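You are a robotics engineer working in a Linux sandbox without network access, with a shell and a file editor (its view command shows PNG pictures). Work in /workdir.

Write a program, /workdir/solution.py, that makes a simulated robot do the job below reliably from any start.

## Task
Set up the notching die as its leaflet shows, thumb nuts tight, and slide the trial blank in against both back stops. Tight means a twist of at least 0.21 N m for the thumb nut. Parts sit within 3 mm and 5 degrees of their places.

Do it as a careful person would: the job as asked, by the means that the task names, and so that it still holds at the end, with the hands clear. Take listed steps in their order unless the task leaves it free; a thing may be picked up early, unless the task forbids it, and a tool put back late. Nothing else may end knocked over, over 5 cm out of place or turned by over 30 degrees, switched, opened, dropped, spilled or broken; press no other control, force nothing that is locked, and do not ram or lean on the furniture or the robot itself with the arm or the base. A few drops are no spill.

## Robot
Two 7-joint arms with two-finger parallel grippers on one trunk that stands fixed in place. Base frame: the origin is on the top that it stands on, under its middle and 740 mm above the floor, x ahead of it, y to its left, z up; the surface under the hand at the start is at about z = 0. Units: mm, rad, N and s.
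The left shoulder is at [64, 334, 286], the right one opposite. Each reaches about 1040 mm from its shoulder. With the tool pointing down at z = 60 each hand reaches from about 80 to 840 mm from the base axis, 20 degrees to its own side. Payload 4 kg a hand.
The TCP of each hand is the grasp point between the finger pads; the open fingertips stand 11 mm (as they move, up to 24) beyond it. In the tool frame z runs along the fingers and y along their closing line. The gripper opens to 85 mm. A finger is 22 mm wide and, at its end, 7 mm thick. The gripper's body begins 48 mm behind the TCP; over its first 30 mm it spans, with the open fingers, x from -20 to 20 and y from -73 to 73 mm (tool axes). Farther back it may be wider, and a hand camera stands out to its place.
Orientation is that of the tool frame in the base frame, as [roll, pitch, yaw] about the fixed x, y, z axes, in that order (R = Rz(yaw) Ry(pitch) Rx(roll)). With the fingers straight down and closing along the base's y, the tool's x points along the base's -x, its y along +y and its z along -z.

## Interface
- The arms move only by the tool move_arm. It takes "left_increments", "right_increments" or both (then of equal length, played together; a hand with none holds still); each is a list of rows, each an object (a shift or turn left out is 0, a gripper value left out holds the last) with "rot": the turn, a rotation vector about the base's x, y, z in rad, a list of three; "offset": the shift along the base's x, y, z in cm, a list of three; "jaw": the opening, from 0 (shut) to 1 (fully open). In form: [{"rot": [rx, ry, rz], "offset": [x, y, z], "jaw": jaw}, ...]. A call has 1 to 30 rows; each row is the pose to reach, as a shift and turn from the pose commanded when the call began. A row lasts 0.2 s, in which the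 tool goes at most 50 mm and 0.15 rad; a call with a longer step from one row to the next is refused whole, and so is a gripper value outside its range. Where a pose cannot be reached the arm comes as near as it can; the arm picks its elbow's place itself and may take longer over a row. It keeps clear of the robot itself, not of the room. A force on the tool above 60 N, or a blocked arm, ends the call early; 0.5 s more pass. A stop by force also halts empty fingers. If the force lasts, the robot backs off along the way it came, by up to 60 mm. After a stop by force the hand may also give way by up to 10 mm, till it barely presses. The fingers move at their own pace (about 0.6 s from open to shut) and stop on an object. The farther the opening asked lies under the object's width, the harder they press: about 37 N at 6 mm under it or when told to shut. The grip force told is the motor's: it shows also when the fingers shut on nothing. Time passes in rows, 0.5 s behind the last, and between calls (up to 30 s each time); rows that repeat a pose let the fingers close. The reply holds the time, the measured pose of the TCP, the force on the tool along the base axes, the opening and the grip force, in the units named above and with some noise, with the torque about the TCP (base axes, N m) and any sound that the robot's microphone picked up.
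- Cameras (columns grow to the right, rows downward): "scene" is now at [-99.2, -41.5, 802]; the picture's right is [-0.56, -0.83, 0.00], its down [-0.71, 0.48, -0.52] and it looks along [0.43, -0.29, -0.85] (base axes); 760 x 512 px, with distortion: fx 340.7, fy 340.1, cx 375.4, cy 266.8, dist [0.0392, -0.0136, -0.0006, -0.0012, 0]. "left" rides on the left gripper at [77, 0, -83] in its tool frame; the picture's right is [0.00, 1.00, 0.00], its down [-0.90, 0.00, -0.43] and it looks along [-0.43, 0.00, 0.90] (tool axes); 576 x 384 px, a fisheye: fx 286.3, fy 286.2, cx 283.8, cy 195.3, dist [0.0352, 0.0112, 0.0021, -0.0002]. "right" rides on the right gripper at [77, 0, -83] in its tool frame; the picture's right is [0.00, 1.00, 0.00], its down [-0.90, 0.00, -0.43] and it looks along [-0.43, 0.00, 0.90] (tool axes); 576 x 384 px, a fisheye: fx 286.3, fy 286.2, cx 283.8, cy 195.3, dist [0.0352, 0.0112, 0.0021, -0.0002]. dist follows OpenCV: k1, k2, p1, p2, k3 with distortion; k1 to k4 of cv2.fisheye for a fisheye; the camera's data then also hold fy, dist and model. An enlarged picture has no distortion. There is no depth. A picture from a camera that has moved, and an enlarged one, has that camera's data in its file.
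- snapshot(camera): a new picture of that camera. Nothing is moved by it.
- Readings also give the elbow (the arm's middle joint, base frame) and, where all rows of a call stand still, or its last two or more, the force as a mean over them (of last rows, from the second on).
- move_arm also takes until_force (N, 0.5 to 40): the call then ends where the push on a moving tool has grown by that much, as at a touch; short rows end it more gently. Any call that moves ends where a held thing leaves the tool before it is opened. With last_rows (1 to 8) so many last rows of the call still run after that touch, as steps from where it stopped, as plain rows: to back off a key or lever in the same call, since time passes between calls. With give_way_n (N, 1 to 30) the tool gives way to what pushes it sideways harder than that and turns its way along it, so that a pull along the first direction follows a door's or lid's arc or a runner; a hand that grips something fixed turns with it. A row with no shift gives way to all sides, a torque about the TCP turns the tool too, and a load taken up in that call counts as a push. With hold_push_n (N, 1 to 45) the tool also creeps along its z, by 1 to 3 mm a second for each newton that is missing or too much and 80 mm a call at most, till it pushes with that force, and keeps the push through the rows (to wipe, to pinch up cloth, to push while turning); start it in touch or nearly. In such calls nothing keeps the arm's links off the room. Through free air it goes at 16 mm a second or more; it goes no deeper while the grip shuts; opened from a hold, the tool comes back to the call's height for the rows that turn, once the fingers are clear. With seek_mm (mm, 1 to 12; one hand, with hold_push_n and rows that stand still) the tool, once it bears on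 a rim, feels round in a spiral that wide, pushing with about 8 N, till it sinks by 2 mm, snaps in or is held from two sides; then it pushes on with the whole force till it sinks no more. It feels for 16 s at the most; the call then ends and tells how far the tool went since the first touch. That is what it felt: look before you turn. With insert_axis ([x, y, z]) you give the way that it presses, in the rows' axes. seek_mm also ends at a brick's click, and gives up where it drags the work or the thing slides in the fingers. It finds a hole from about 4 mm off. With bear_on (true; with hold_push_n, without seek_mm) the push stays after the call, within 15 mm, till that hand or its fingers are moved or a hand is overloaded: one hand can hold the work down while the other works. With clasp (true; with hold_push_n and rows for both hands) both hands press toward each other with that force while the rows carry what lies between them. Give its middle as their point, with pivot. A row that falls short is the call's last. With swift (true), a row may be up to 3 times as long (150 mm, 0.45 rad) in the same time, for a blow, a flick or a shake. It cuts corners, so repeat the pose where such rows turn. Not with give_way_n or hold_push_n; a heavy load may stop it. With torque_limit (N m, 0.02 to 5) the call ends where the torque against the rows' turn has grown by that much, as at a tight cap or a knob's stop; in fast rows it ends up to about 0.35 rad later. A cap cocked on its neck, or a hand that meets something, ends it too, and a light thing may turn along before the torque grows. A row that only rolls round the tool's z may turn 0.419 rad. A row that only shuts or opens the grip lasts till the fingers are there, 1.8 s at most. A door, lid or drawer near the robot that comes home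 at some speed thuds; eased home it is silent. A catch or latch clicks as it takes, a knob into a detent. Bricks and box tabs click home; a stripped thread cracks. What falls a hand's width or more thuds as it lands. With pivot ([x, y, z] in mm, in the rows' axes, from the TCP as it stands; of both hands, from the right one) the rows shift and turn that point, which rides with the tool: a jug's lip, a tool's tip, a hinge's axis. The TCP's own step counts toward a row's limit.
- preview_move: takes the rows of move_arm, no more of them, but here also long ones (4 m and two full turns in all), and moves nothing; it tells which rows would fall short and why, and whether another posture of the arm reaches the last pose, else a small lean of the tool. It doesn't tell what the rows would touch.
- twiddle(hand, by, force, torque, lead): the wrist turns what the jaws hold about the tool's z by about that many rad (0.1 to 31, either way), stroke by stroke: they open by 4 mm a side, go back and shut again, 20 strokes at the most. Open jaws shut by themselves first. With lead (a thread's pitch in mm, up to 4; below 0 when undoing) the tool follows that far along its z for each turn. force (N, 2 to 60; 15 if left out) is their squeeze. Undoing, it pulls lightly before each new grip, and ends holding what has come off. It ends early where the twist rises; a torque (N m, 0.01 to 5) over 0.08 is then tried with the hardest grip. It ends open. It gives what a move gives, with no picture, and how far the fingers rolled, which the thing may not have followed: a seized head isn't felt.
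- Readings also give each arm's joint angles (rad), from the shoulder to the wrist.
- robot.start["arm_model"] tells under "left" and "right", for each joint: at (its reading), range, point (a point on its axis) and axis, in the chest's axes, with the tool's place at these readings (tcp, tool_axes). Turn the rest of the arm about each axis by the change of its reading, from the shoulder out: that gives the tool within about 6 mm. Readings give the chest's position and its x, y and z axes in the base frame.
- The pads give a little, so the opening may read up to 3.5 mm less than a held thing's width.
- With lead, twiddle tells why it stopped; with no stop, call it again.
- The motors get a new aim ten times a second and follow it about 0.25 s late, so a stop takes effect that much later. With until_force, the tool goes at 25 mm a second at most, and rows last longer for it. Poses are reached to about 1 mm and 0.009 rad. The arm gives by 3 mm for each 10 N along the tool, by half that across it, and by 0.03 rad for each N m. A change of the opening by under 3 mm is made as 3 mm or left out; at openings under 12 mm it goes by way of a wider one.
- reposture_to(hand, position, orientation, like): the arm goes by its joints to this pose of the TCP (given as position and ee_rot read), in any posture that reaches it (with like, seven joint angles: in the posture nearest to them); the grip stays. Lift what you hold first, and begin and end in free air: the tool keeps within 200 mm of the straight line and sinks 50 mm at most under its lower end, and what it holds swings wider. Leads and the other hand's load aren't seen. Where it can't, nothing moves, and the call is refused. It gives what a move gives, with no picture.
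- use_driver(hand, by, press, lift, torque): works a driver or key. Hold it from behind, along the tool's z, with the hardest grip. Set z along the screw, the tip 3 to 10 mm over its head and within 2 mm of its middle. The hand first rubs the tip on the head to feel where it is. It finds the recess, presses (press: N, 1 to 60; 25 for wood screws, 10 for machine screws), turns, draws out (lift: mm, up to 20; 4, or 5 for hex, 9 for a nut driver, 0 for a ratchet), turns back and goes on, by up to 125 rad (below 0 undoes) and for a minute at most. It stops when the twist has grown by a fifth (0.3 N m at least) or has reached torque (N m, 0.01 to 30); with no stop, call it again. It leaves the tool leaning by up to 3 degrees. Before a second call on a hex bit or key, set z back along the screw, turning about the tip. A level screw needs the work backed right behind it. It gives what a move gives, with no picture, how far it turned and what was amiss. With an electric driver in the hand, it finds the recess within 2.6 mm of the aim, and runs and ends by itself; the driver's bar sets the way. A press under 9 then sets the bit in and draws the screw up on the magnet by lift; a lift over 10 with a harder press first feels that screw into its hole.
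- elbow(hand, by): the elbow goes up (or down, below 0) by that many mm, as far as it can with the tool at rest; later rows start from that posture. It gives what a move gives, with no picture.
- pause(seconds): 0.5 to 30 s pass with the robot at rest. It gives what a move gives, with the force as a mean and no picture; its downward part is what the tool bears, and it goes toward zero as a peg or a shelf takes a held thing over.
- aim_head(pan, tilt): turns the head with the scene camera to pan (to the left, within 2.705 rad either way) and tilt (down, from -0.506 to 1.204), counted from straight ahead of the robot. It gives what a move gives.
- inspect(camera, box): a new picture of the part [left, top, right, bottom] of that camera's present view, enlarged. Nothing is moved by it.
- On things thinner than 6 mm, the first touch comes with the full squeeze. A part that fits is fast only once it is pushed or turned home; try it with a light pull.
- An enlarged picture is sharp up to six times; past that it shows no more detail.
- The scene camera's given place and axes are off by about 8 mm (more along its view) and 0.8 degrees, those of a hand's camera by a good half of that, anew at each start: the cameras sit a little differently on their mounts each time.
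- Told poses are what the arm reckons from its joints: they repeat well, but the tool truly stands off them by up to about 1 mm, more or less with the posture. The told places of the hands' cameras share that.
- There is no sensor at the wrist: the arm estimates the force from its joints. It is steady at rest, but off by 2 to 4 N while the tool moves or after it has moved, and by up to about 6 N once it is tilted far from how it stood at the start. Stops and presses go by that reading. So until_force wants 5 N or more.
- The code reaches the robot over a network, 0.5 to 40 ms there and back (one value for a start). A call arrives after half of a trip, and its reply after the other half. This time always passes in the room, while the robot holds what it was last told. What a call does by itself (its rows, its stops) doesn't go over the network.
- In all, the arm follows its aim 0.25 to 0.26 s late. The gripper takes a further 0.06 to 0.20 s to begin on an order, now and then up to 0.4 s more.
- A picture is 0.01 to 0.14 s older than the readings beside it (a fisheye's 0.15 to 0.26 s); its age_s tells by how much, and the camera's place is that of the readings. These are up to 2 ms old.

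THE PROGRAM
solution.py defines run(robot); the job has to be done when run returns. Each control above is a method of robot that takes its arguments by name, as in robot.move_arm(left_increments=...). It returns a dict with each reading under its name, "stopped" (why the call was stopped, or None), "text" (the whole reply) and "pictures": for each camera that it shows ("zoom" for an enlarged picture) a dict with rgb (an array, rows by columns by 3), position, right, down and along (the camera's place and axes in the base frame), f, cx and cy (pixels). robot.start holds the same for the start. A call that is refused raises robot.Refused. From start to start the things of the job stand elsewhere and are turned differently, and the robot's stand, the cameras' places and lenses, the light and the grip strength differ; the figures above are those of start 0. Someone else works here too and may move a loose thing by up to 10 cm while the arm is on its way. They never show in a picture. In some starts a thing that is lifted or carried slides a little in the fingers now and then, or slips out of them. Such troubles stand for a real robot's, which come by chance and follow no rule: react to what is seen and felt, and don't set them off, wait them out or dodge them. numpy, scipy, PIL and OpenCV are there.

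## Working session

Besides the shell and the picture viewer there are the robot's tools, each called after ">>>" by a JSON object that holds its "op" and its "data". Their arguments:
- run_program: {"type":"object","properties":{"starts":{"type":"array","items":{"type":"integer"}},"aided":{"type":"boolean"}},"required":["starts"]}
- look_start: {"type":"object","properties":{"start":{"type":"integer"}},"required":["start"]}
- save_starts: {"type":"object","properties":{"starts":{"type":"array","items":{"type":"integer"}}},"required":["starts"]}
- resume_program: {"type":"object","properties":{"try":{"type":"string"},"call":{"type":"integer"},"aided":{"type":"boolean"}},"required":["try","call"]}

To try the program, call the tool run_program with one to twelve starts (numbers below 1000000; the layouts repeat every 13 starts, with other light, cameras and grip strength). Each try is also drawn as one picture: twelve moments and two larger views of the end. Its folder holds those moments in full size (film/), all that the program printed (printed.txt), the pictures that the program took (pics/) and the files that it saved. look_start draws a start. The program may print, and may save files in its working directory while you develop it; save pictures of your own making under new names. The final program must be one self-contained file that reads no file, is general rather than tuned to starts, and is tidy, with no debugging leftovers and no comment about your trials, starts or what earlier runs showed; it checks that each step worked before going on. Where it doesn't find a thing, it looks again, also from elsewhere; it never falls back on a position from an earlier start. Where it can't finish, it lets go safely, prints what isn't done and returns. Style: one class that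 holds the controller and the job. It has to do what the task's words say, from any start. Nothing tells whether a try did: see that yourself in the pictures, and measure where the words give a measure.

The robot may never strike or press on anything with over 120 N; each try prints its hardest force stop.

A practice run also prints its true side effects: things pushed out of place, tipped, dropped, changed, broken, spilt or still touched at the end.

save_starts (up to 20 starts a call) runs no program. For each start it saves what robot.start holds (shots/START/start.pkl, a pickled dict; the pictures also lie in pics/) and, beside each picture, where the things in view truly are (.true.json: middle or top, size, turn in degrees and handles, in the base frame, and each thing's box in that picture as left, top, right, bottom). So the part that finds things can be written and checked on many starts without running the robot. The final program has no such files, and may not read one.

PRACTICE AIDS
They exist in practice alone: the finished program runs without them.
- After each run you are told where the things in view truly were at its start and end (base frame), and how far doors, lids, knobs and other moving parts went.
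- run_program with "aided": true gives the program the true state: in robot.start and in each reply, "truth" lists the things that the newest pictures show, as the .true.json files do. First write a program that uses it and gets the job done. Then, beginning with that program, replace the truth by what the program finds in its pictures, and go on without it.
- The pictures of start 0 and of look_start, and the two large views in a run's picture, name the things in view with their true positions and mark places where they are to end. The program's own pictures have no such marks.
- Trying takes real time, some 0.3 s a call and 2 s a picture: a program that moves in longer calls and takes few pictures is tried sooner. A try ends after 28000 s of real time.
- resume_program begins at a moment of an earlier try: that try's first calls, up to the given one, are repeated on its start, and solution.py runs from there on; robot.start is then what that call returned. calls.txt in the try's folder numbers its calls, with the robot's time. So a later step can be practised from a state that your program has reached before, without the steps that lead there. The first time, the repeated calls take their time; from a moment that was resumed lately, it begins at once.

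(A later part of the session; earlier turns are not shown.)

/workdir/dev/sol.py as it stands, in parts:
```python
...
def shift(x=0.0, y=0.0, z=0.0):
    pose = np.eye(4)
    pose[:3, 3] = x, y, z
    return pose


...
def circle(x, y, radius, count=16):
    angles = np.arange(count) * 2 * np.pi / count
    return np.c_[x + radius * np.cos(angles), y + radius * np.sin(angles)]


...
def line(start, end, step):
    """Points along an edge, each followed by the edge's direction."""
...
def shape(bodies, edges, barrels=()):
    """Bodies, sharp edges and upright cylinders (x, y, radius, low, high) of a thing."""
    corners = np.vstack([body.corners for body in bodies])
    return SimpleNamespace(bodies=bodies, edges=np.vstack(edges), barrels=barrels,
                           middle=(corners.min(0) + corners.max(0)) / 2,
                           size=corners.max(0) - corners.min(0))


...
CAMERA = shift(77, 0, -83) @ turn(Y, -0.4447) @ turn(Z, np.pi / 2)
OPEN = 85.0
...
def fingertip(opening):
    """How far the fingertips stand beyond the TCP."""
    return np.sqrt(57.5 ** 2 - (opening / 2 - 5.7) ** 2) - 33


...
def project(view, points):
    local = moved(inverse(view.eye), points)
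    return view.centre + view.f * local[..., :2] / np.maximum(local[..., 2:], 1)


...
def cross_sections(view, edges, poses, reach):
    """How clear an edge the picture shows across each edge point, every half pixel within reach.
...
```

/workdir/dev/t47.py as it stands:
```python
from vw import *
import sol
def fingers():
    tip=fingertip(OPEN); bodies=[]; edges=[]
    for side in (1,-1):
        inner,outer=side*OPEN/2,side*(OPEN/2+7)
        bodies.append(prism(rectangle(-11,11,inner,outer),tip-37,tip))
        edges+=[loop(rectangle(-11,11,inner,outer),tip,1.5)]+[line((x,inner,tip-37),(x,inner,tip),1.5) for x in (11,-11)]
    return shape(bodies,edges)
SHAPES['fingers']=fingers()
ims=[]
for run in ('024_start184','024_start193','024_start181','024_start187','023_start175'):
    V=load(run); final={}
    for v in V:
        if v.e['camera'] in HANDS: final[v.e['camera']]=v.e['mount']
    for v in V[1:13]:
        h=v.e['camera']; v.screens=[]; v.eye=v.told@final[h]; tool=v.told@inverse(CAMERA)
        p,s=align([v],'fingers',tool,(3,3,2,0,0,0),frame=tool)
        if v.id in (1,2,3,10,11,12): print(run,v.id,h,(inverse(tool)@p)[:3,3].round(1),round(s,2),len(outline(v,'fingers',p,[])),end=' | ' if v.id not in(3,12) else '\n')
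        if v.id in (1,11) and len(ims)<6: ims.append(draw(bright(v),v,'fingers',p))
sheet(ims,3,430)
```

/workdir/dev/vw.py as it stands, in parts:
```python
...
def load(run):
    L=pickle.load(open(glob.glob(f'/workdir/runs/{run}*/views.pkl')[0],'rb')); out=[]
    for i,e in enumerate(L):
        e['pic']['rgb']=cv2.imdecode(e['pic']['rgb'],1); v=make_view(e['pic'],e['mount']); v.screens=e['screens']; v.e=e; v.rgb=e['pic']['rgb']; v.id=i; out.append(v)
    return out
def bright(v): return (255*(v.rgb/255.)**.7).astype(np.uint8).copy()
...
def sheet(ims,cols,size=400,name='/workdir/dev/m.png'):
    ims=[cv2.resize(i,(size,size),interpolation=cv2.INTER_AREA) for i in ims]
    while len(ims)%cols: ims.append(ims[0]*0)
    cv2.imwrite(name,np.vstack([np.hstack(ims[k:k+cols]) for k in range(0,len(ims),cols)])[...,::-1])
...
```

```bash
cd /workdir && sed -n 655,920p dev/p3_cls.py
```

```text
    def set_jaws(self, hand, opening):
        self.follow(hand, [self.tool(hand)], opening=opening)

    def holding(self, load):
        opening, force = self.readings[f"{load.hand}_opening"], self.readings[f"{load.hand}_grasp_force"]
        return max(0.35, load.width - 4.5) < opening < load.width + 2.5 and force > 10

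    def pick(self, plan):
        """Takes a thing as planned. Returns False, with nothing touched, if it lies otherwise."""
        thing, hand, kind = plan.thing, plan.hand, plan.thing.kind
        self.travel(hand, plan.joints, plan.opening)
        planned, half = thing.pose, SHAPES[kind].size.max() / 2
        views = [self.look(hand, centre(kind, thing.pose), half + 85)]
        self.take_in(views[0])
        if not self.knows(thing):
            return False
        spread = (2, 2, 2.5 if kind == "stop" else 0.5, 0, 0, 0 if kind in ROUND and not lying(planned) else 3 / half)
        for near in (False, True):
            tool, drawn, lifted, hover = thing.pose @ inverse(planned) @ plan.path
            if near:
                thing.failed.append(tool)
                self.move(hand, lifted @ shift(z=-20), rest=2)
                views.append(self.look(hand, centre(kind, thing.pose), half + 20))
            pose, share = align(views, kind, thing.pose, spread, self.bodies(thing))
            if share < 0.55:
                self.move(hand, hover)
                self.dismiss(thing)
                return False
            thing.pose = pose
            length, angle = misplaced(kind, pose, planned)
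            if not near and (length > np.clip(plan.gap - 1.5, 1.2, 3) or angle > 0.06):
                return False
        tool, drawn, lifted, hover = thing.pose @ inverse(planned) @ plan.path
        self.move(hand, lifted)
        stopped = self.follow(hand, [drawn, tool], step=3.5, rest=1, until_force=9)
        if not stopped or apart(self.tool(hand), tool)[0] < 1.5:
            self.set_jaws(hand, 0)
        load = SimpleNamespace(thing=thing, hand=hand, width=plan.width, grip=inverse(thing.pose) @ self.tool(hand))
        if not self.holding(load):
            self.set_jaws(hand, plan.opening)
            self.move(hand, shift(*drawn[:2, 3] - self.tool(hand)[:2, 3]) @ self.tool(hand), lifted, hover, step=15)
            raise RuntimeError(f"the {kind} was not gripped")
        self.load = load
        if self.follow(hand, [drawn, lifted], step=5, until_force=25):
            self.follow(hand, [drawn], step=5, until_force=12)
            self.let_go(70)
            raise RuntimeError(f"the {kind} is caught under something")
        self.mat |= footprint(placed(SHAPES[kind].bodies, thing.pose), 0) & ~self.stuff
        self.move(hand, hover, step=25)
        return True

    def set_aside(self, spots):
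        """Sets the load down on the bench, at one of some spots."""
        load, hand = self.load, self.load.hand
        plan = self.plan_put(hand, load.thing.kind, load.grip, load.width, spots, self.surroundings(hand))
        if plan is None:
            raise RuntimeError(f"there is no place to set the {load.thing.kind} down")
        self.travel(hand, plan.joints)
        tool = seating(load.thing.kind, plan.seat, load.grip, load.width)
        self.move(hand, shift(z=plan.rise) @ tool, step=20)
        self.follow(hand, [shift(z=-1) @ tool], step=3, rest=1, until_force=8)
        self.let_go(60)

    def slides(self, thing):
        """Paths of one or two legs on which a thing can slide over free bench, the shortest first."""
        edge = moved(thing.pose, SHAPES[thing.kind].edges[:, :3])
        blocked = (self.free_bench(thing) < 5) & ~footprint(placed(SHAPES[thing.kind].bodies, thing.pose), 4)
        for pose in self.canopies(thing):
            stand = placed(SHAPES["stand"].bodies, pose @ STAND) + placed(SHAPES["stand"].bodies, pose @ inverse(STAND))
            blocked &= ~footprint(placed(SHAPES["blank"].bodies, pose), 9) | footprint(stand, 2)

        def reach(start, direction, lengths):
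            steps = np.arange(0, lengths[-1] + 5, 4.0)
            hits = blocked[cells(edge + start + steps[:, None, None] * direction)].any(0)
            return [start + length * direction for length in lengths if not hits[steps < length + 4].any()]

        directions = np.c_[circle(0, 0, 1, 24), np.zeros(24)]
        corners = [end for direction in directions[::2] for end in reach(0, direction, (22, 44))]
        paths = [[end] for direction in directions for end in reach(0, direction, (12, 22, 34, 50, 75, 110, 160, 220))]
        paths += [[corner, end] for corner, direction in product(corners, directions)
                  for end in reach(corner, direction, (60, 110, 170, 230))]
        return sorted(((np.linalg.norm(np.diff([0 * X] + path, axis=0), axis=1).sum() / 90 + 0.3 * len(path), path)
                       for path in paths), key=lambda slide: slide[0])

    def plan_drag(self, thing):
        """The best way to slide a thing, with the fingertips on its top, to where it can be pinched."""
        kind, around, presses, best = thing.kind, {hand: self.surroundings(hand, thing) for hand in HANDS}, [], None
        for (cost, tool, opening), hand in product(pressings(kind, thing.pose), self.mount):
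            stations = [(shift(z=20) @ tool @ shift(z=-80), opening, None), (shift(z=12) @ tool, opening, None),
                        (tool, opening, None)]
            way = len(presses) < 40 and self.way(hand, stations, around[hand])
            if way:
                presses.append((cost + way.cost, hand, stations, way.joints))
        presses = sorted(presses, key=lambda press: press[0])[:12]
        pinching = {}
        for cost, path in self.slides(thing) if presses else ():
            if best and cost + presses[0][0] > best.cost:
                break
            goal = tuple((path[-1] / 6).round())
            if goal not in pinching:
                pinching[goal] = self.pinching_cost(kind, shift(*path[-1]) @ thing.pose, around)
            for effort, hand, stations, joints in presses:
                total = cost + effort + pinching[goal]
                if total >= (best.cost if best else np.inf):
                    break
                (hover, opening, _), _, (tool, _, _) = stations
                points = [point for a, b in zip([0 * X] + path, path) for point in np.linspace(a, b, 6)[1:]]
                along = [(shift(*point) @ tool, opening, None) for point in points]
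                if self.way(hand, stations + along + [(shift(*path[-1]) @ hover, opening, None)], around[hand]):
                    best = SimpleNamespace(cost=total, hand=hand, joints=joints, tool=tool, opening=opening, path=path)
        return best

    def pinching_cost(self, kind, pose, around):
        """How hard it would be to take a thing if it lay in some pose, and so that it can then be righted."""
        tilts = TILTS[[0, 3, 4]] if pose[2, 2] > 0.7 else TILTS[5:]
        for tilt, hand in product(tilts, self.mount):
            useful = [grasp for grasp in grasps(kind, pose, [tilt]) if grasp[1][2, 2] < -0.5 or not lying(pose)]
            for cost, grip, width in useful[:2]:
                lifted, opening = shift(z=30) @ pose @ grip, int(width + 18)
                stations = [(tool, opening, cargo(kind, grip)) for tool in (lifted @ shift(z=-85), lifted)]
                way = self.way(hand, stations + [(pose @ grip, opening, None)], around[hand])
                if way:
                    return 2 * cost + 1.5 * way.cost
        return np.inf

    def drag(self, thing, plan):
        hand, planned = plan.hand, thing.pose
        self.travel(hand, plan.joints, plan.opening)
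        hover = self.tool(hand)
        self.take_in(self.look(hand, centre(thing.kind, planned), 160))
        if not self.knows(thing) or misplaced(thing.kind, thing.pose, planned)[0] > 6:
            return
        self.move(hand, shift(z=12) @ plan.tool, step=20)
        stopped = self.follow(hand, [shift(z=-6) @ plan.tool], step=3, until_force=6)
        start = self.tool(hand)
        if stopped:
            self.follow(hand, 6 * [start] + [shift(*point) @ start for point in plan.path], rest=1,
                        step=3 + np.linalg.norm(plan.path[-1]) / 50, hold_push_n=DRAG_FORCE, insert_axis=[0, 0, -1])
        slid = shift(*(self.tool(hand) - start)[:2, 3])
        self.follow(hand, [shift(z=15) @ self.tool(hand)], step=5)
        thing.pose, thing.doubt = slid @ planned, np.inf
        self.move(hand, slid @ hover, step=20, rest=2)
        self.take_in(self.look(hand, centre(thing.kind, thing.pose), 160))

    def bring_out(self, thing):
        """Looks closer at a thing that cannot be taken for its seat and, if that is all, moves it."""
        if thing.doubt > 330:
            self.survey(2 * [thing.pose[:2, 3]], 260, thing.kind)
            thing.doubt = min(thing.doubt, 330)
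            return
        spots = self.free_spots(thing)
        plan = self.plan_pick(thing, spots)
        if plan:
            return self.pick(plan) and self.set_aside(spots)
        plan = (thing.kind != "stop" or lying(thing.pose)) and self.plan_drag(thing)
        if plan:
            return self.drag(thing, plan)
        self.dismiss(thing)
        raise RuntimeError(f"the {thing.kind} cannot be reached")

    def let_go(self, rise):
        """Opens the fingers, notes where that leaves the load, and lifts the hand away."""
        load, self.load = self.load, None
        load.thing.pose, load.thing.doubt = self.tool(load.hand) @ inverse(load.grip), np.inf
        self.set_jaws(load.hand, min(load.width + 9, OPEN))
        self.move(load.hand, shift(z=rise) @ self.tool(load.hand), step=15, rest=2)

    def see_load(self, view):
        """Measures how the load sits between the fingers."""
        load = self.load
        tool = self.tool(load.hand)
        pads = tool @ shift(z=fingertip(load.width) - 6)
        for scale in (1, 4):
            spread = (1.5 * scale, 0.5, 1.5 * scale, 0.008, 0.03 * scale, 0.008)
            pose, share = align([view], load.thing.kind, tool @ inverse(load.grip), spread, frame=pads)
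            if share > 0.55:
                load.grip = inverse(pose) @ tool
                return pose
        raise RuntimeError(f"the {load.thing.kind} is not seen in the fingers")

    def see_die(self, view, screens=()):
        """The die's pose as one picture has it, so that the camera's errors cancel out."""
        screens = self.bodies()[DIE_BODIES:] + list(screens)
        die, share = align([view], "die", self.die, (1, 1, 1, 0, 0, 0.004), screens)
        return die if share > 0.6 else self.die

    def line_up(self, seat, heights):
        """Holds the load over a seat on the die, measuring both in one picture; returns the seat as seen."""
        load, kind = self.load, self.load.thing.kind
        local = inverse(self.die) @ seat
        for number, rise in enumerate(heights + 3 * heights[-1:]):
            self.move(load.hand, shift(z=rise) @ seat @ load.grip, step=20, rest=2)
            view = self.look(load.hand, moved(seat, (0, 0, rise - 10)), max(SHAPES[kind].size[0] / 2 + 25, 75))
            held = self.see_load(view)
            seat = self.see_die(view, placed(SHAPES[kind].bodies, held)) @ local
            length, angle = misplaced(kind, held, shift(0, 0, held[2, 3] - seat[2, 3]) @ seat)
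            if number >= len(heights) - 1 and length < 0.6 and angle < 0.02:
                break
        return seat

    def put(self, seats):
        """Sets the load on one of the seats and checks it there; returns that seat's number."""
        load, kind, hand = self.load, self.load.thing.kind, self.load.hand
        plan = self.plan_put(hand, kind, load.grip, load.width, seats, self.surroundings(hand))
        if plan is None:
            raise RuntimeError(f"the {kind} cannot be set down as it is held")
        self.travel(hand, plan.joints)
        heights = [plan.rise + 35, plan.rise]
        for attempt in range(3):
            seat = self.line_up(plan.seat, heights[attempt > 0:])
            tool = seating(kind, seat, load.grip, load.width)
            self.follow(hand, [shift(z=-0.8) @ tool], step=2.5, rest=1, until_force=10 + 3 * attempt)
            if attempt and self.tool(hand)[2, 3] > tool[2, 3] + 2.5:
                self.follow(hand, [self.tool(hand)], rest=2, hold_push_n=12, seek_mm=3, insert_axis=[0, 0, -1])
            if self.tool(hand)[2, 3] < tool[2, 3] + 2.5:
                break
            self.move(hand, shift(z=tool[2, 3] + plan.rise - self.tool(hand)[2, 3]) @ self.tool(hand), step=6)
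        else:
            raise RuntimeError(f"the {kind} does not go onto its seat")
        self.let_go(plan.rise + 25)
        view = self.look(hand, centre(kind, plan.seat), max(SHAPES[kind].size.max() / 2 + 30, 75))
        if not self.seated(load.thing, view, plan.seat):
            raise RuntimeError(f"the {kind} does not sit on its seat")
        return plan.index

    def seated(self, thing, view, seat):
        """Whether a picture shows a thing on its seat; if it is not even near, it counts as lost."""
        kind, die = thing.kind, self.see_die(view)
        spread = (1, 1, 1.5, 0.015, 0.015, 0 if kind in ROUND else 3 / SHAPES[kind].size.max())
        pose, share = align([view], kind, die @ inverse(self.die) @ seat, spread, self.bodies(thing))
        thing.pose = self.die @ inverse(die) @ pose
        length, angle = misplaced(kind, thing.pose, seat)
        if share < 0.6:
            self.lose(thing)
        thing.loose = share < 0.6 or length > 2.5 or angle > 0.05
        return not thing.loose

    def tighten(self, nut):
        """Turns a thumb nut down until its twist rises, and checks that it has come down."""
        hand, width = self.active, SHAPES["nut"].size[1]
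        around = self.surroundings(hand, nut)
        for _ in range(3):
            spot = shift(*nut.pose[:2, 3], max(nut.pose[2, 3], STRIPPER_TOP + 3) + 3 + fingertip(width))
            tool = spot @ turn(Z, heading(spot[:3, 3] - self.shoulder[hand])) @ DOWN
            way = self.way(hand, [(shift(z=60) @ tool, 44, None), (tool, 44, None)], around)
            if way is None:
                raise RuntimeError("the nut cannot be reached from above")
            self.travel(hand, way.joints, 44)
            nut.pose = align([self.look(hand, centre("nut", nut.pose), 50)], "nut", nut.pose,
                             (1, 1, 0.5, 0, 0, 0), around.bodies)[0]
            tool[:2, 3] = nut.pose[:2, 3]
            self.move(hand, shift(z=25) @ tool)
            self.follow(hand, [tool], step=4, until_force=10)
            for _ in range(6):
                stopped = self.command("twiddle", hand=hand, by=31, force=15, torque=TWIST, lead=1.25) or ""
                if stopped:
                    break
            slipped_at = re.search(r"about ([\d.]+) N m", stopped)
            tight = float(slipped_at[1]) > TIGHT if slipped_at else "twist" in stopped
            self.move(hand, shift(z=60) @ self.tool(hand), step=15, rest=2)
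            view = self.look(hand, centre("nut", nut.pose), 50)
            down = shift(*nut.pose[:2, 3], STRIPPER_TOP + 2)
            nut.pose, share = align([view], "nut", down, (0.4, 0.4, 3, 0, 0, 0), around.bodies)
            if tight and share > 0.5 and nut.pose[2, 3] < STRIPPER_TOP + 3.5:
                return True
        raise RuntimeError("the nut does not come tight")
```

```bash
cd /workdir && cat dev/p4_blank.py
```

```text
    # ------------------------------------------------------------------ the blank

    def aloft(self, hand, tool):
        """A pose above that of a level tool, and farther out where the arm cannot fold that close."""
        rise = max(60, 110 - tool[2, 3])
        reach = moved(tool, (0, 0, -WRIST)) + rise * Z - self.shoulder[hand]
        stretch = max(0, np.sqrt(max(0, 285 ** 2 - reach[2] ** 2)) / np.hypot(*reach[:2]) - 1)
        return shift(*(stretch * reach[:2]), rise) @ tool

    def overhangs(self, pose):
        """Places to pinch the blank in some pose: the shut tool, and the ways it may come, each with its opening."""
        if on_stand(pose) and self.stand:
            for flat in ledge_tools(self.stand.pose):
                yield flat, [pitched(self.stand.pose, flat, gap) for gap in (8, 22)]
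            return
        for grip in rim_grips():
            lower = moved(shift(z=-LEAVE_OPENING / 2 - 7) @ pose @ grip, PAD)
            if np.maximum(lower[:, 2], self.edge - lower[:, 0]).min() > 4:
                yield pose @ grip, [(pose @ grip, LEAVE_OPENING)]

    def ledges(self, blank, pose):
        """The ways of a hand to an overhang of the blank, if that lay in some pose, and up with it."""
        around = {hand: self.surroundings(hand, blank) for hand in HANDS}
        for hand in HANDS:
            around[hand].bodies.append(prism(rectangle(self.edge, self.wall, -1500, 1500), -60, 0))
        for (flat, approaches), hand in product(self.overhangs(pose), HANDS):
            grip = from_behind(inverse(pose) @ flat)
            cost = pinch_cost(grip) + 3 * tried(blank, flat)
            for rank, (tool, opening) in enumerate(approaches if cost < np.inf else ()):
                outside = withdrawn(tool, grip, pose[:3, 2])
                stations = [(tool, opening, None) for tool in (self.aloft(hand, outside), outside, tool)]
                stations.append((self.aloft(hand, tool), 1, cargo("blank", grip)))
                way = opening and self.way(hand, stations, around[hand])
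                if way:
                    way.cost += cost + 0.7 * rank
                    yield SimpleNamespace(**vars(way), hand=hand, flat=flat, grip=grip, tool=tool, outside=outside,
                                          opening=opening)
                    break

    def feed_way(self, hand, grip, around):
        """The way of a hand that leads the blank as far into the die as it can and draws back, or None."""
        for depth in (27, 15, 3):
            tools = [self.die @ feeding(x, z) @ grip for x, z in ((-85, 67.5), (-55, 67.5), (depth, 65))]
            outside = withdrawn(tools[-1], grip)
            stations = [(self.aloft(hand, tools[0]), 1, cargo("blank", grip))] + [(tool, 1, None) for tool in tools]
            stations += [(tool, LEAVE_OPENING, None) for tool in (tools[-1], outside, self.aloft(hand, outside))]
            way = self.way(hand, stations, around)
            if way:
                way.cost += (27 - depth) / 40
                return SimpleNamespace(**vars(way), tools=tools, outside=outside)
        return None

    def plan_feed(self, hand, grip, around):
        """Like feed_way, but the arm also has to be able to get there."""
        way = self.feed_way(hand, grip, around)
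        if way:
            way.cost += self.access(hand, way.joints, around, 1, cargo("blank", grip))
        return way if way and way.cost < np.inf else None

    def plan_pinch(self, blank):
        """The best way to pinch the blank, or None; a grip that also suits the die saves handing it over."""
        best = None
        for ledge in sorted(self.ledges(blank, blank.pose), key=lambda ledge: ledge.cost):
            hand, limit = ledge.hand, best.cost if best else np.inf
            if ledge.cost > limit:
                break
            around = self.surroundings(hand, blank)
            feed = self.plan_feed(hand, ledge.grip, around)
            ledge.cost += feed.cost if feed else HANDING_COST * (1 + 0.4 * (hand == self.nearer_hand()))
            if ledge.cost < limit:
                ledge.cost += self.access(hand, ledge.last, around, 1, cargo("blank", ledge.grip))
            if ledge.cost < limit:
                ledge.cost += self.access(hand, ledge.joints, self.surroundings(hand), int(OPEN), None)
            best = ledge if ledge.cost < limit else best
        return best

    def track(self, blank):
        """Shifts that lead the blank over free bench till it overhangs the edge where it can be pinched."""
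        grid, spin = GRID[::3, ::3], turn(Z, heading(blank.pose[:3, 0]))
        free = (self.free_bench(blank) > 0) | (GRID[..., 0] < self.edge + 12)
        covered = (abs((grid[:41, :41] - grid[20, 20]) @ spin[:2, :2]) < SHAPES["blank"].size[:2] / 2).all(2)
        room = cv2.erode((distance_to(~free) - distance_to(free))[::3, ::3], covered.astype(np.uint8))
        row = abs(grid[:, 0, 0] - self.edge - BRINK).argmin()
        room[:row] = -50
        start = tuple(index // 3 for index in cells(blank.pose[:3, 3]))
        total, previous = spreading(1 + 30 * np.exp(-room.clip(-50, 50) / 5), start)
        for _ in range(8):
            column = total[row].argmin()
            points = [(self.edge + BRINK, grid[row, column, 1])]
            if next(self.ledges(blank, shift(*points[0]) @ spin), None):
                cell = previous[row * grid.shape[1] + column]
                while cell >= 0 and previous[cell] >= 0:
                    points.append(grid.reshape(-1, 2)[cell])
                    cell = previous[cell]
                return [np.r_[point - blank.pose[:2, 3], 0] for point in points[::4][::-1]]
            total[row, max(column - 7, 0):column + 8] = np.inf
        raise RuntimeError("the blank cannot be slid to the edge of the bench")

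    def plan_haul(self, blank):
        """The press with the fingertips that takes the blank farthest along its track."""
        track, around, best = self.track(blank), {hand: self.surroundings(hand, blank) for hand in HANDS}, None
        for (_, tool, opening), hand in product(pressings("blank", blank.pose), self.mount):
            hover, tip = shift(z=20) @ tool @ shift(z=-80), moved(tool, (0, 0, fingertip(opening)))
            for count in range(len(best.path) if best else 0, len(track)):
                path = track[:count + 1]
                tools = [hover, tool] + [shift(*point) @ tool for point in path] + [shift(*path[-1]) @ hover]
                backed = (tip + path)[:, 0].min() - opening / 2 > self.edge + BRINK - 4
                way = backed and self.way(hand, [(pose, opening, None) for pose in tools], around[hand])
                if not way or way.gap < 5 or self.shunned(hand, way.joints):
                    break
                best = SimpleNamespace(hand=hand, joints=way.joints, tool=tool, opening=opening, path=path)
        if best is None:
            raise RuntimeError("no hand can slide the blank")
        return best

    def see_blank(self):
        """Measures the blank from two sides, and by it the stand when it is first seen."""
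        blank, views = self.find("blank")[0], []
        for _ in range(2):
            views.append(self.look_from_afar(blank.pose[:3, 3], 320, 260, [view.eye for view in views]))
            self.take_in(views[-1])
        tipped = 0.01 * (blank.pose[2, 2] < 0.9995)
        fits = [align(views, "blank", blank.pose, scale * np.array((3, 3, 0.7, tipped, tipped, 0.03)),
                      self.bodies(blank)) for scale in (1, 4)]
        blank.pose, share = max(fits, key=lambda fit: round(fit[1], 1))
        if share < 0.6 or not self.knows(blank):
            self.forget(blank)
            raise RuntimeError("the blank is not where it was")
        if self.stand is None and on_stand(blank.pose):
            pose = shift(z=STAND_TOP - blank.pose[2, 3]) @ blank.pose @ STAND
            self.stand = SimpleNamespace(kind="stand", pose=pose, loose=False)
            self.things.append(self.stand)
        return blank

    def pinch(self, blank, ledge):
        """Takes the blank by its faces where it overhangs."""
        hand, views = ledge.hand, []
        self.travel(hand, ledge.joints, ledge.opening)
        for near in (False, True):
            if near:
                self.move(hand, ledge.outside, step=12, rest=2)
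            views.append(self.look(hand, blank.pose[:3, 3], 200))
        pose, share = align(views, "blank", blank.pose, (3, 3, 2, 0, 0, 0.02), self.bodies(blank))
        blank.failed.append(ledge.flat)
        if share < 0.7 or apart(pose, blank.pose)[0] > 9:
            raise RuntimeError("the blank lies otherwise than it was seen")
        if self.follow(hand, [ledge.tool], step=5, rest=1, until_force=8):
            self.move(hand, ledge.outside, step=8)
            raise RuntimeError("the fingers met something under the blank")
        self.set_jaws(hand, 0)
        load = SimpleNamespace(thing=blank, hand=hand, width=1, grip=ledge.grip, jams=0)
        if not self.holding(load):
            self.set_jaws(hand, ledge.opening)
            self.move(hand, ledge.outside, step=8)
            raise RuntimeError("the blank was not gripped")
        self.load = load
        self.move(hand, shift(z=15) @ ledge.tool, self.aloft(hand, ledge.tool), step=8, rest=2)
        self.mat |= footprint(placed(SHAPES["blank"].bodies, blank.pose), 0) & ~self.stuff & (GRID[..., 0] > self.edge)

    def measure_grip(self, view):
        """Notes how a picture from the other hand shows the blank in the fingers; returns its pose, or None."""
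        load = self.load
        tool = self.tool(load.hand)
        pads, expected = tool @ shift(*PAD.mean(0)), tool @ inverse(load.grip)
        screens = self.bodies()[DIE_BODIES:] + placed(SHAPES["blank"].bodies, expected)
        die, share = align([view], "die", self.die, (4, 4, 4, 0.006, 0.006, 0.006), screens)
        if share > 0.8 and apart(expected, self.die)[0] < 250:
            view.eye = self.die @ inverse(die) @ view.eye
        fits = [align([view], "blank", pads @ turn(Y, angle) @ inverse(pads) @ expected,
                      (8, 3, 8, 0.01, 0.1, 0.01), frame=pads) for angle in (0, 0.1, -0.1, 0.35, -0.35, 0.6, -0.6)]
        pose, share = max(fits, key=lambda fit: fit[1])
        if share < 0.8:
            return None
        grip = from_behind(inverse(pose) @ tool)
        tip = moved(grip, (0, 0, fingertip(1)))
        load.grip = level(*tip[:2], 0, heading(grip[:3, 2]), np.sign(grip[2, 1]) * np.pi / 2)
        return tool @ inverse(grip)

    def see_held_blank(self, point):
        """Brings the other hand's camera over the held blank; returns the blank's pose."""
        hand, eyes = self.load.hand, []
        for _ in range(3):
            view = self.look_from_afar(point, 320, 280, eyes, [HANDS[hand == "left"]])
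            eyes.append(view.eye)
            if self.measure_grip(view) is not None:
                return self.tool(hand) @ inverse(self.load.grip)
        raise RuntimeError("the blank is not seen in the fingers")

    def plan_handing(self, giver, taker):
        """Where one hand holds the blank out, and in which grip the other takes it by the opposite edge."""
        grip, around, grips, best = self.load.grip, self.surroundings(taker, other=self.parked(giver)), [], None
        for cost, other in edge_grips():
            if len(grips) < 4 or cost < grips[3][0] - 0.5:
                feed = self.plan_feed(taker, other, around)
                grips = sorted(grips + [(cost + (feed.cost if feed else HANDING_COST), other)], key=lambda g: g[0])
        around, untidy = self.surroundings(giver), ndimage.uniform_filter(np.float32(~self.mat), int(240 / CELL))
        for x, y, z, yaw in product((300, 400), range(-240, 241, 120), (170, 260), np.arange(24) * np.pi / 12):
            pose = shift(x, y, z) @ turn(Z, yaw)
            effort, held = 2 * untidy[cells((x, y))] + z / 200, pose @ grip
            if held[1, 2] * self.shoulder[giver][1] > -200 or best and effort + grips[0][0] > best.cost:
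                continue
            stations = [(held, 1, cargo("blank", grip)), (withdrawn(held, grip), HANDING_OPENING, None)]
            giving = self.way(giver, stations, around)
            for cost, other in grips[:4] if giving else ():
                tool = pose @ turn(Z, np.pi) @ other
                stations = [(withdrawn(tool, other), HANDING_OPENING, None), (tool, HANDING_OPENING, None)]
                taking = self.way(taker, stations, self.surroundings(taker, other=giving.joints))
                cost += effort + giving.cost + (taking.cost if taking else np.inf)
                if cost < (best.cost if best else np.inf):
                    best = SimpleNamespace(cost=cost, giving=giving.joints, taking=taking.joints, grip=other)
        if best is None:
            raise RuntimeError("the blank cannot be handed over")
        return best

    def hand_over(self):
        """Passes the blank to the other hand, which first measures how it is held."""
        load, blank, giver = self.load, self.load.thing, self.load.hand
        taker = HANDS[giver == "left"]
        plan = self.plan_handing(giver, taker)
        self.travel(giver, plan.giving)
        planned = self.tool(giver) @ inverse(load.grip)
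        pose = self.see_held_blank(planned[:3, 3])
        if max(np.divide(apart(pose, planned), (25, 0.2))) > 1:
            return
        flat = shift(*pose[:3, 3]) @ turn(Z, heading(pose[:3, 0]) + np.pi)
        tool = flat @ plan.grip
        self.travel(taker, plan.taking, HANDING_OPENING)
        self.move(taker, withdrawn(tool, plan.grip), rest=1)
        touched = self.follow(taker, [tool], step=5, rest=1, until_force=8)
        taken = SimpleNamespace(thing=blank, hand=taker, width=1, grip=plan.grip, jams=0)
        if not touched:
            self.set_jaws(taker, 0)
        if touched or not self.holding(taken):
            self.set_jaws(taker, HANDING_OPENING)
            self.move(taker, withdrawn(tool, plan.grip), step=10)
            raise RuntimeError("the other hand did not get the blank")
        self.load = taken
        self.set_jaws(giver, HANDING_OPENING)
        self.move(giver, withdrawn(self.tool(giver), load.grip), step=10)

    def feed(self, way):
        """Leads the held blank, watched by the other hand, more than half way in under the strippers, and lets go."""
        load, hand = self.load, self.load.hand
        mate, mouth = HANDS[hand == "left"], moved(self.die, (-90, 0, STUD_TOP))
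        self.travel(hand, way.joints)
        self.see_held_blank(mouth)
        watched = self.feed_way(hand, load.grip, self.surroundings(hand, other=self.joints(mate)))
        if not watched:
            self.park(mate)
        around = self.surroundings(hand, other=self.joints(mate))
        way = watched or self.feed_way(hand, load.grip, around)
        if way is None:
            return
        self.go(hand, way.joints)
        for lift in (0, -2, 2):
            self.move(hand, way.tools[0], step=8, rest=2)
            pose = self.measure_grip(self.look(mate, mouth, 240)) if watched else None
            if pose is not None:
                way = self.feed_way(hand, load.grip, around)
                if way is None:
                    raise RuntimeError("the blank has shifted in the fingers")
                lift += np.clip((self.tool(hand) @ inverse(load.grip) - pose)[2] @ (60, 0, 0, 1), -2, 2)
            first, *others, outside = shift(z=lift) @ (way.tools + [way.outside])
            self.move(hand, first, step=5, rest=1)
            if not self.follow(hand, others, step=4.5, rest=1, until_force=10):
                break
        else:
            load.jams += 1
            self.move(hand, first, self.aloft(hand, first), step=8)
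            raise RuntimeError("the blank does not go in under the strippers")
        self.load, self.fed = None, True
        self.forget(load.thing)
        self.set_jaws(hand, LEAVE_OPENING)
        self.move(hand, outside, step=8, rest=2)
        self.move(hand, self.aloft(hand, outside), step=12)

    def blank_in_die(self, view):
        """The blank's pose in the die's frame, if a picture shows it under the strippers."""
        die, screens = self.see_die(view), self.bodies()[3:]
        fits = [align([view], "blank", die @ shift(x) @ HOME, (6, 0.5, 0.4, 0, 0, 0.015), screens)
                for x in range(0, -81, -16)]
        pose, share = max(fits, key=lambda fit: fit[1])
        return inverse(die) @ pose if share > 0.65 else None

    def push_blank(self, pose):
        """Pushes the blank on with the shut fingers; tells whether it is felt and seen to be at both stops."""
        options, along, start = [], self.die[:3, 0], pose[0, 3] - 12
        for (cost, tool), hand in product(pushings(), self.mount):
            tools = [self.die @ shift(x, 0, z) @ tool for x, z in ((start, 60), (start, 0), (0, 0), (-10, 110))]
            way = self.way(hand, [(tool, 0, None) for tool in tools], self.surroundings(hand))
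            options += [(cost + way.cost + (hand != self.active), hand, way.joints, tools)] if way else []
        if not options:
            raise RuntimeError("no hand can get behind the blank")
        _, hand, joints, (_, behind, home, above) = min(options, key=lambda option: option[0])
        self.travel(hand, joints, 0)
        self.move(hand, shift(z=25) @ behind, step=25)
        if self.follow(hand, [behind], step=5, until_force=7):
            raise RuntimeError("the fingers met something behind the blank")
        if not self.follow(hand, [shift(*-4 * along) @ home], step=3, rest=1, until_force=12):
            self.follow(hand, [shift(*4 * along) @ home], step=0.5, rest=1, until_force=7)
        short = difference(self.tool(hand), home)[:3] @ along
        self.follow(hand, [shift(*-10 * along) @ self.tool(hand)], step=3)
        self.move(hand, above, step=15, rest=2, opening=OPEN)
        pose = self.blank_in_die(self.look(hand, moved(self.die, HOME[:3, 3]), 160))
        return abs(short) < 3 and pose is not None and abs(pose[0, 3]) < 1.2 and abs(pose[1, 0]) < 0.012

    def insert_blank(self):
        """Takes the blank one stage on, from wherever it is; tells whether it is then at the stops."""
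        if self.load:
            hand = self.load.hand
            way = self.load.jams < 2 and self.plan_feed(hand, self.load.grip, self.surroundings(hand))
            if way:
                self.feed(way)
            else:
                self.hand_over()
            return False
        if self.fed:
            pose = self.blank_in_die(self.look_from_afar(moved(self.die, (-40, 0, PLATE_TOP)), 280, 190))
            if pose is not None:
                return self.push_blank(pose)
            self.fallen.add("blank")
        blank = self.see_blank()
        ledge = self.plan_pinch(blank)
        if ledge:
            self.pinch(blank, ledge)
            return False
        self.fallen.add("blank")
        if blank.pose[0, 3] > self.edge + 150:
            self.survey([(self.edge + 130, blank.pose[1, 3])], 420)
        self.drag(blank, self.plan_haul(blank))
        return False

    # ------------------------------------------------------------------ the job

    def fit_one(self, kind, seats):
        """Tries to put a part on one of the empty seats, which then leaves the list."""
        if self.load:
            self.set_aside(self.free_spots(self.load.thing))
        for index, seat in enumerate(seats):
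            if kind in self.last_seen and np.linalg.norm(self.last_seen[kind] - seat[:2, 3]) < 20:
                view, thing = self.look_from_afar(centre(kind, seat), 190, 105), loose_thing(kind, seat, 1, 200)
                self.things.append(thing)
                if self.seated(thing, view, seat):
                    del self.last_seen[kind], seats[index]
                    return True
        things = self.find(kind, len(seats))[:len(seats)]
        plans = [plan for plan in (self.plan_pick(thing, seats) for thing in things) if plan]
        if not plans:
            self.bring_out(things[0])
            return False
        plan = min(plans, key=lambda plan: plan.cost)
        if not self.pick(plan):
            return False
        seats.pop(self.put(seats))
        return True

    def recover(self):
        """After a mishap: notes whether the load is lost, and gets the hand up into free air."""
        hand, load, self.load = self.active, self.load, None
        self.command("pause", seconds=1)
        if load and self.holding(load):
            self.load = load
        elif load:
            load.thing.pose = self.tool(load.hand) @ inverse(load.grip)
            self.lose(load.thing)
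        if hand and self.tool(hand)[2, 3] < 150:
            self.follow(hand, [self.aloft(hand, self.tool(hand))], step=8, until_force=20)

    def persist(self, step, *arguments):
        """Repeats a step until it tells that it is done."""
        failures = 0
        for _ in range(ROUNDS):
            try:
                if step(*arguments):
                    return
            except self.mishaps as mishap:
                failures += 1
                with suppress(*self.mishaps):
                    self.recover()
                if failures == TRIES:
                    raise
                print(f"Trying again, since {mishap}.")
        raise RuntimeError("it did not work in many tries")

    def give_up(self):
        """Lowers what a hand holds until it rests on something, and lets go."""
        load = self.load
        if load:
            tool = self.tool(load.hand)
            self.follow(load.hand, [shift(z=10 - tool[2, 3]) @ tool], step=5, until_force=8)
            if load.thing.kind != "blank":
                return self.let_go(80)
            self.load = None
            self.set_jaws(load.hand, LEAVE_OPENING)
            outside = withdrawn(shift(z=5) @ self.tool(load.hand), load.grip)
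            self.move(load.hand, outside, self.aloft(load.hand, outside), step=8)

    def work(self):
        try:
            self.persist(self.find_die)
            self.survey(self.die[:2, 3] + PLACES, 460)
            for hand in set(HANDS) - set(self.mount):
                with suppress(*self.mishaps):
                    self.calibrate(hand, self.die)
            self.bar_leaflets()
            for kind, seats in STEPS.items():
                seats = [self.die @ seat for seat in seats]
                while seats:
                    self.persist(self.fit_one, kind, seats)
                self.undone.pop(0)
            for nut in [thing for thing in self.things if thing.kind == "nut" and not thing.loose]:
                self.persist(self.tighten, nut)
            self.undone.pop(0)
            self.persist(self.insert_blank)
            print("The die is set up and the blank is in.")
        except (*self.mishaps, LookupError) as reason:
            print(f"Stopped, since {reason}. Not done: {', '.join(self.undone)}.")
            with suppress(*self.mishaps):
                self.give_up()
        with suppress(*self.mishaps):
            for hand in HANDS:
                self.park(hand)


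def run(robot):
    DieSetter(robot).work()
```

```bash
cd /workdir/dev && cat vw.py && cat ed.py && cat build.py && ls ../ | head -50 && time python3 t47.py
```

```text
import sys,pickle,time,glob; sys.path.insert(0,'/workdir/dev')
from sol import *
def load(run):
    L=pickle.load(open(glob.glob(f'/workdir/runs/{run}*/views.pkl')[0],'rb')); out=[]
    for i,e in enumerate(L):
        e['pic']['rgb']=cv2.imdecode(e['pic']['rgb'],1); v=make_view(e['pic'],e['mount']); v.screens=e['screens']; v.e=e; v.rgb=e['pic']['rgb']; v.id=i; out.append(v)
    return out
def bright(v): return (255*(v.rgb/255.)**.7).astype(np.uint8).copy()
def draw(im,v,kind,pose,screens=(),col=(255,0,255)):
    for u in project(v,moved(pose,outline(v,kind,pose,list(screens))[:,:3])): cv2.circle(im,(int(round(u[0]*8)),int(round(u[1]*8))),7,col,-1,cv2.LINE_AA,3)
    return im
def sheet(ims,cols,size=400,name='/workdir/dev/m.png'):
    ims=[cv2.resize(i,(size,size),interpolation=cv2.INTER_AREA) for i in ims]
    while len(ims)%cols: ims.append(ims[0]*0)
    cv2.imwrite(name,np.vstack([np.hstack(ims[k:k+cols]) for k in range(0,len(ims),cols)])[...,::-1])
def label(im,t,y=22): cv2.putText(im,t,(5,y),0,0.7,(0,255,255),2); return im
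def fmt(p): return f"{np.round(p[:3,3],1).tolist()} yaw {np.degrees(heading(p[:3,0])):.1f} tilt {np.degrees(np.arccos(min(1,p[2,2]))):.1f}"
class F:
    def __init__(s,p): s.p='/workdir/dev/'+p; s.s=open(s.p).read()
    def rep(s,old,new):
        assert s.s.count(old)==1,(s.s.count(old),old)
        s.s=s.s.replace(old,new); return s
    def between(s,a,b,new):
        i=s.s.index(a); j=s.s.index(b,i) if b else len(s.s)
        s.s=s.s[:i]+new+s.s[j:]; return s
    def save(s): open(s.p,'w').write(s.s)
"""python3 dev/build.py [extra.py ...]  -> solution.py (final parts + extras)"""
import sys,glob
parts=sorted(glob.glob('/workdir/dev/p[0-9]*.py'))
src=''.join(open(p).read() for p in parts)
open('/workdir/dev/sol.py','w').write(src)
for e in sys.argv[1:]: src+='\n\n'+open('/workdir/dev/'+e).read()
open('/workdir/solution.py','w').write(src)
print(len(src.splitlines()),'lines')
dev
pics
runs
shots
solution.py
start0
024_start184 1 left [ 1.2  0.5 -0. ] 0.78 144 | 024_start184 2 left [0.4 0.1 0.2] 0.83 144 | 024_start184 3 left [2.2 0.2 0.3] 0.76 144
024_start184 10 right [ 0.7 -2.7  0.2] 0.75 144 | 024_start184 11 right [ 0.8 -2.6  0.4] 0.61 144 | 024_start184 12 right [ 0.8 -2.7  0.3] 0.62 144
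024_start193 1 right [ 1.8 -0.1  0.5] 0.74 144 | 024_start193 2 right [ 1.9 -0.1  0.7] 0.57 144 | 024_start193 3 right [ 1.7 -0.1  0.8] 0.73 144
024_start193 10 left [ 0.1  3.6 -0.3] 0.78 144 | 024_start193 11 left [-0.1  3.6 -0.3] 0.75 144 | 024_start193 12 left [-1.7  3.7 -0.3] 0.86 144
024_start181 1 left [ 2.4 -0.1 -0.6] 0.9 144 | 024_start181 2 left [ 2.4 -0.1 -0.5] 0.79 144 | 024_start181 3 left [ 2.5 -0.  -0.5] 0.76 144
024_start181 10 right [ 2.9 -0.3  0. ] 0.88 144 | 024_start181 11 right [3.9 0.2 0.4] 0.66 144 | 024_start181 12 right [3.8 0.1 0.3] 0.67 144
024_start187 1 right [1.8 0.7 0.6] 0.87 144 | 024_start187 2 right [1.8 0.6 0.8] 0.83 144 | 024_start187 3 right [1.9 0.7 0.7] 0.84 144
024_start187 10 left [ 5.5 -0.1  4.7] 0.67 144 | 024_start187 11 left [4.6 0.1 4.4] 0.81 144 | 024_start187 12 right [-5.3 -3.8  1. ] 0.38 55
023_start175 1 left [ 1.8  0.3 -0.2] 0.74 144 | 023_start175 2 left [ 0.2  0.3 -0.2] 0.88 144 | 023_start175 3 left [ 1.9  0.3 -0.2] 0.78 144
023_start175 10 right [-1.5 -0.5  0.1] 0.9 144 | 023_start175 11 right [-1.4 -0.4  0. ] 0.83 144 | 023_start175 12 right [-1.4 -0.4  0.1] 0.76 144
real	0m10.533s
user	0m11.358s
sys	0m1.192s
```

```bash
cd /workdir/dev && cat > t48.py <<'E'
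from vw import *
ims=[]
for run,i in (('024_start181',1),('024_start187',2),('024_start193',11)):
    V=load(run); v=V[i]; h=v.e['camera']; final=[w.e['mount'] for w in V if w.e['camera']==h][-1]
    v.eye=CAMERA@final
    im=bright(v); 
    tip=fingertip(OPEN)
    for side in (1,-1):
        c=project(v,np.array([[0,side*46,tip-12]]))[0]
        r=int(v.f*30/130)
        M=np.array([[400/(2*r),0,-(c[0]-r)*400/(2*r)],[0,400/(2*r),-(c[1]-r)*400/(2*r)]])
        crop=cv2.warpAffine(im,M,(400,400),flags=cv2.INTER_CUBIC)
        for p in [(x,side*y,z) for x in (-11,11) for y in (42.5,49.5) for z in (tip,tip-37)]:
            u=M@np.r_[project(v,np.array([p]))[0],1]; cv2.circle(crop,tuple(int(k) for k in u),3,(255,0,255),-1)
        ims.append(crop)
sheet(ims,3,400)
E
python3 t48.py
```

```text
(no output)
```

View /workdir/dev/m.png

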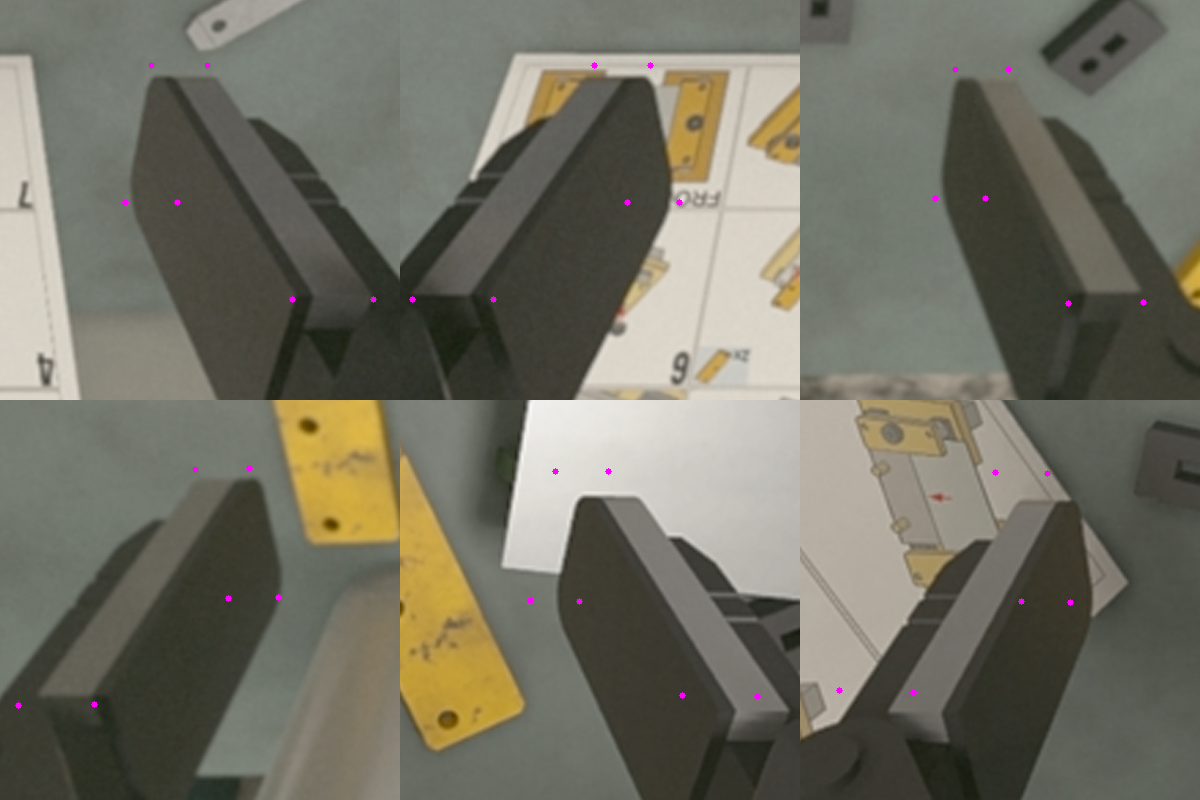

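```bash
cd /workdir/dev && cat > t49.py <<'E'
from vw import *
tip=fingertip(OPEN)
E={'A':((-11,42.5,tip-34),(-11,42.5,tip-4),(0,1,0)),'B':((-7,42.5,tip),(7,42.5,tip),(0,1,0)),'C':((10,44,tip),(10,48.5,tip),(0,0,1)),
   'D':((11,49.5,tip-34),(11,49.5,tip-4),(0,1,0)),'E':((11,44.5,tip-37),(11,48.5,tip-37),(0,0,1)),'F':((11,43.5,tip-34),(11,43.5,tip-4),(0,1,0))}
runs=[r.split('/')[-1] for r in sorted(glob.glob('/workdir/runs/024_*'))]+['023_start175','023_start176','023_start178','023_start179']
res={k:[] for k in E}
for run in runs:
    try: V=load(run)
    except Exception as e: continue
    row=[]
    for k,(a,b,n) in E.items():
        best=[]
        for side in (1,-1):
            m=np.array([1,side,1]); ed=line(a*m,b*m,0.7); sc=[]
            ds=np.arange(-3,3.01,0.1)
            for d in ds:
                t=0
                for v in V[1:4]:
                    h=v.e['camera']; v.eye=CAMERA@[w.e['mount'] for w in V if w.e['camera']==h][-1]
                    p=shift(*(d*m*n)); s,_=cross_sections(v,ed,[p,p],1); t+=s[:,s.shape[1]//2].mean()
                sc.append(t/3)
            best.append(ds[np.argmax(sc)]); res[k].append(sc)
        row.append(f"{k} {best[0]:5.1f} {best[1]:5.1f}")
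    print(run,' | '.join(row))
for k in E:
    s=np.mean(res[k],0); print(k,round(ds[s.argmax()],1),s.max().round(2),(s[::4]*10).round().astype(int))
E
python3 t49.py
```

```text
024_start181 A   0.5   0.9 | B   0.0   0.3 | C  -1.4  -0.9 | D   0.1   0.5 | E   0.0   0.5 | F   0.9   1.3
024_start182 A   1.2  -1.3 | B   0.8  -1.1 | C  -2.2  -2.8 | D   0.3  -2.1 | E   0.1  -0.5 | F   1.2  -1.2
024_start184 A   0.5   0.2 | B   0.0  -0.2 | C  -1.1  -1.3 | D  -0.1  -0.4 | E   0.6   0.5 | F   0.8   0.5
024_start186 A   1.2   0.6 | B   0.6   0.0 | C  -0.9  -0.8 | D   1.0   0.4 | E  -0.6   0.6 | F   1.7   1.1
024_start187 A   0.9  -0.3 | B   0.3  -1.0 | C  -0.6  -0.7 | D   0.3  -1.0 | E   1.2   1.1 | F   1.1  -0.2
024_start189 A  -0.2  -0.2 | B  -0.1  -0.3 | C  -2.7  -2.3 | D  -0.9  -1.0 | E  -0.5  -0.3 | F   0.1   0.0
024_start190 A   0.6   0.8 | B   0.0   0.1 | C  -0.6  -0.5 | D   0.3   0.4 | E   0.9   0.9 | F   1.2   1.2
024_start193 A   0.0   0.3 | B  -0.4  -0.2 | C  -1.1  -0.8 | D  -0.6  -0.4 | E   0.6   0.7 | F   0.3   0.6
023_start175 A   0.6  -0.1 | B   0.3  -0.2 | C  -2.0  -1.8 | D   0.0  -0.7 | E  -0.2  -0.2 | F   0.9   0.3
023_start176 A   0.4  -1.8 | B   1.0  -0.7 | C  -3.0  -0.4 | D  -0.8  -2.9 | E  -1.6  -2.3 | F   0.1  -1.9
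023_start178 A   0.8  -0.2 | B   0.6  -0.5 | C  -1.8  -1.8 | D   0.2  -0.7 | E   0.1   0.1 | F   1.1   0.1
023_start179 A   0.3   0.6 | B   0.1   0.2 | C  -1.9  -1.6 | D  -0.3   0.1 | E  -0.2   0.1 | F   0.7   1.0
A 0.4 0.81 [2 2 2 2 2 3 4 6 8 8 6 5 3 2 2 2]
B 0.0 0.85 [2 2 2 2 3 5 7 8 8 7 5 3 2 2 2 2]
C -1.5 0.74 [4 5 6 7 7 7 7 6 5 4 3 2 2 2 2 2]
D -0.2 0.71 [1 2 2 2 3 4 6 7 6 6 5 4 4 4 5 5]
E 0.2 0.64 [2 2 3 4 4 4 5 6 6 6 4 3 2 2 2 2]
F 0.6 0.77 [2 2 2 3 4 5 6 7 7 8 7 5 4 2 1 1]
```

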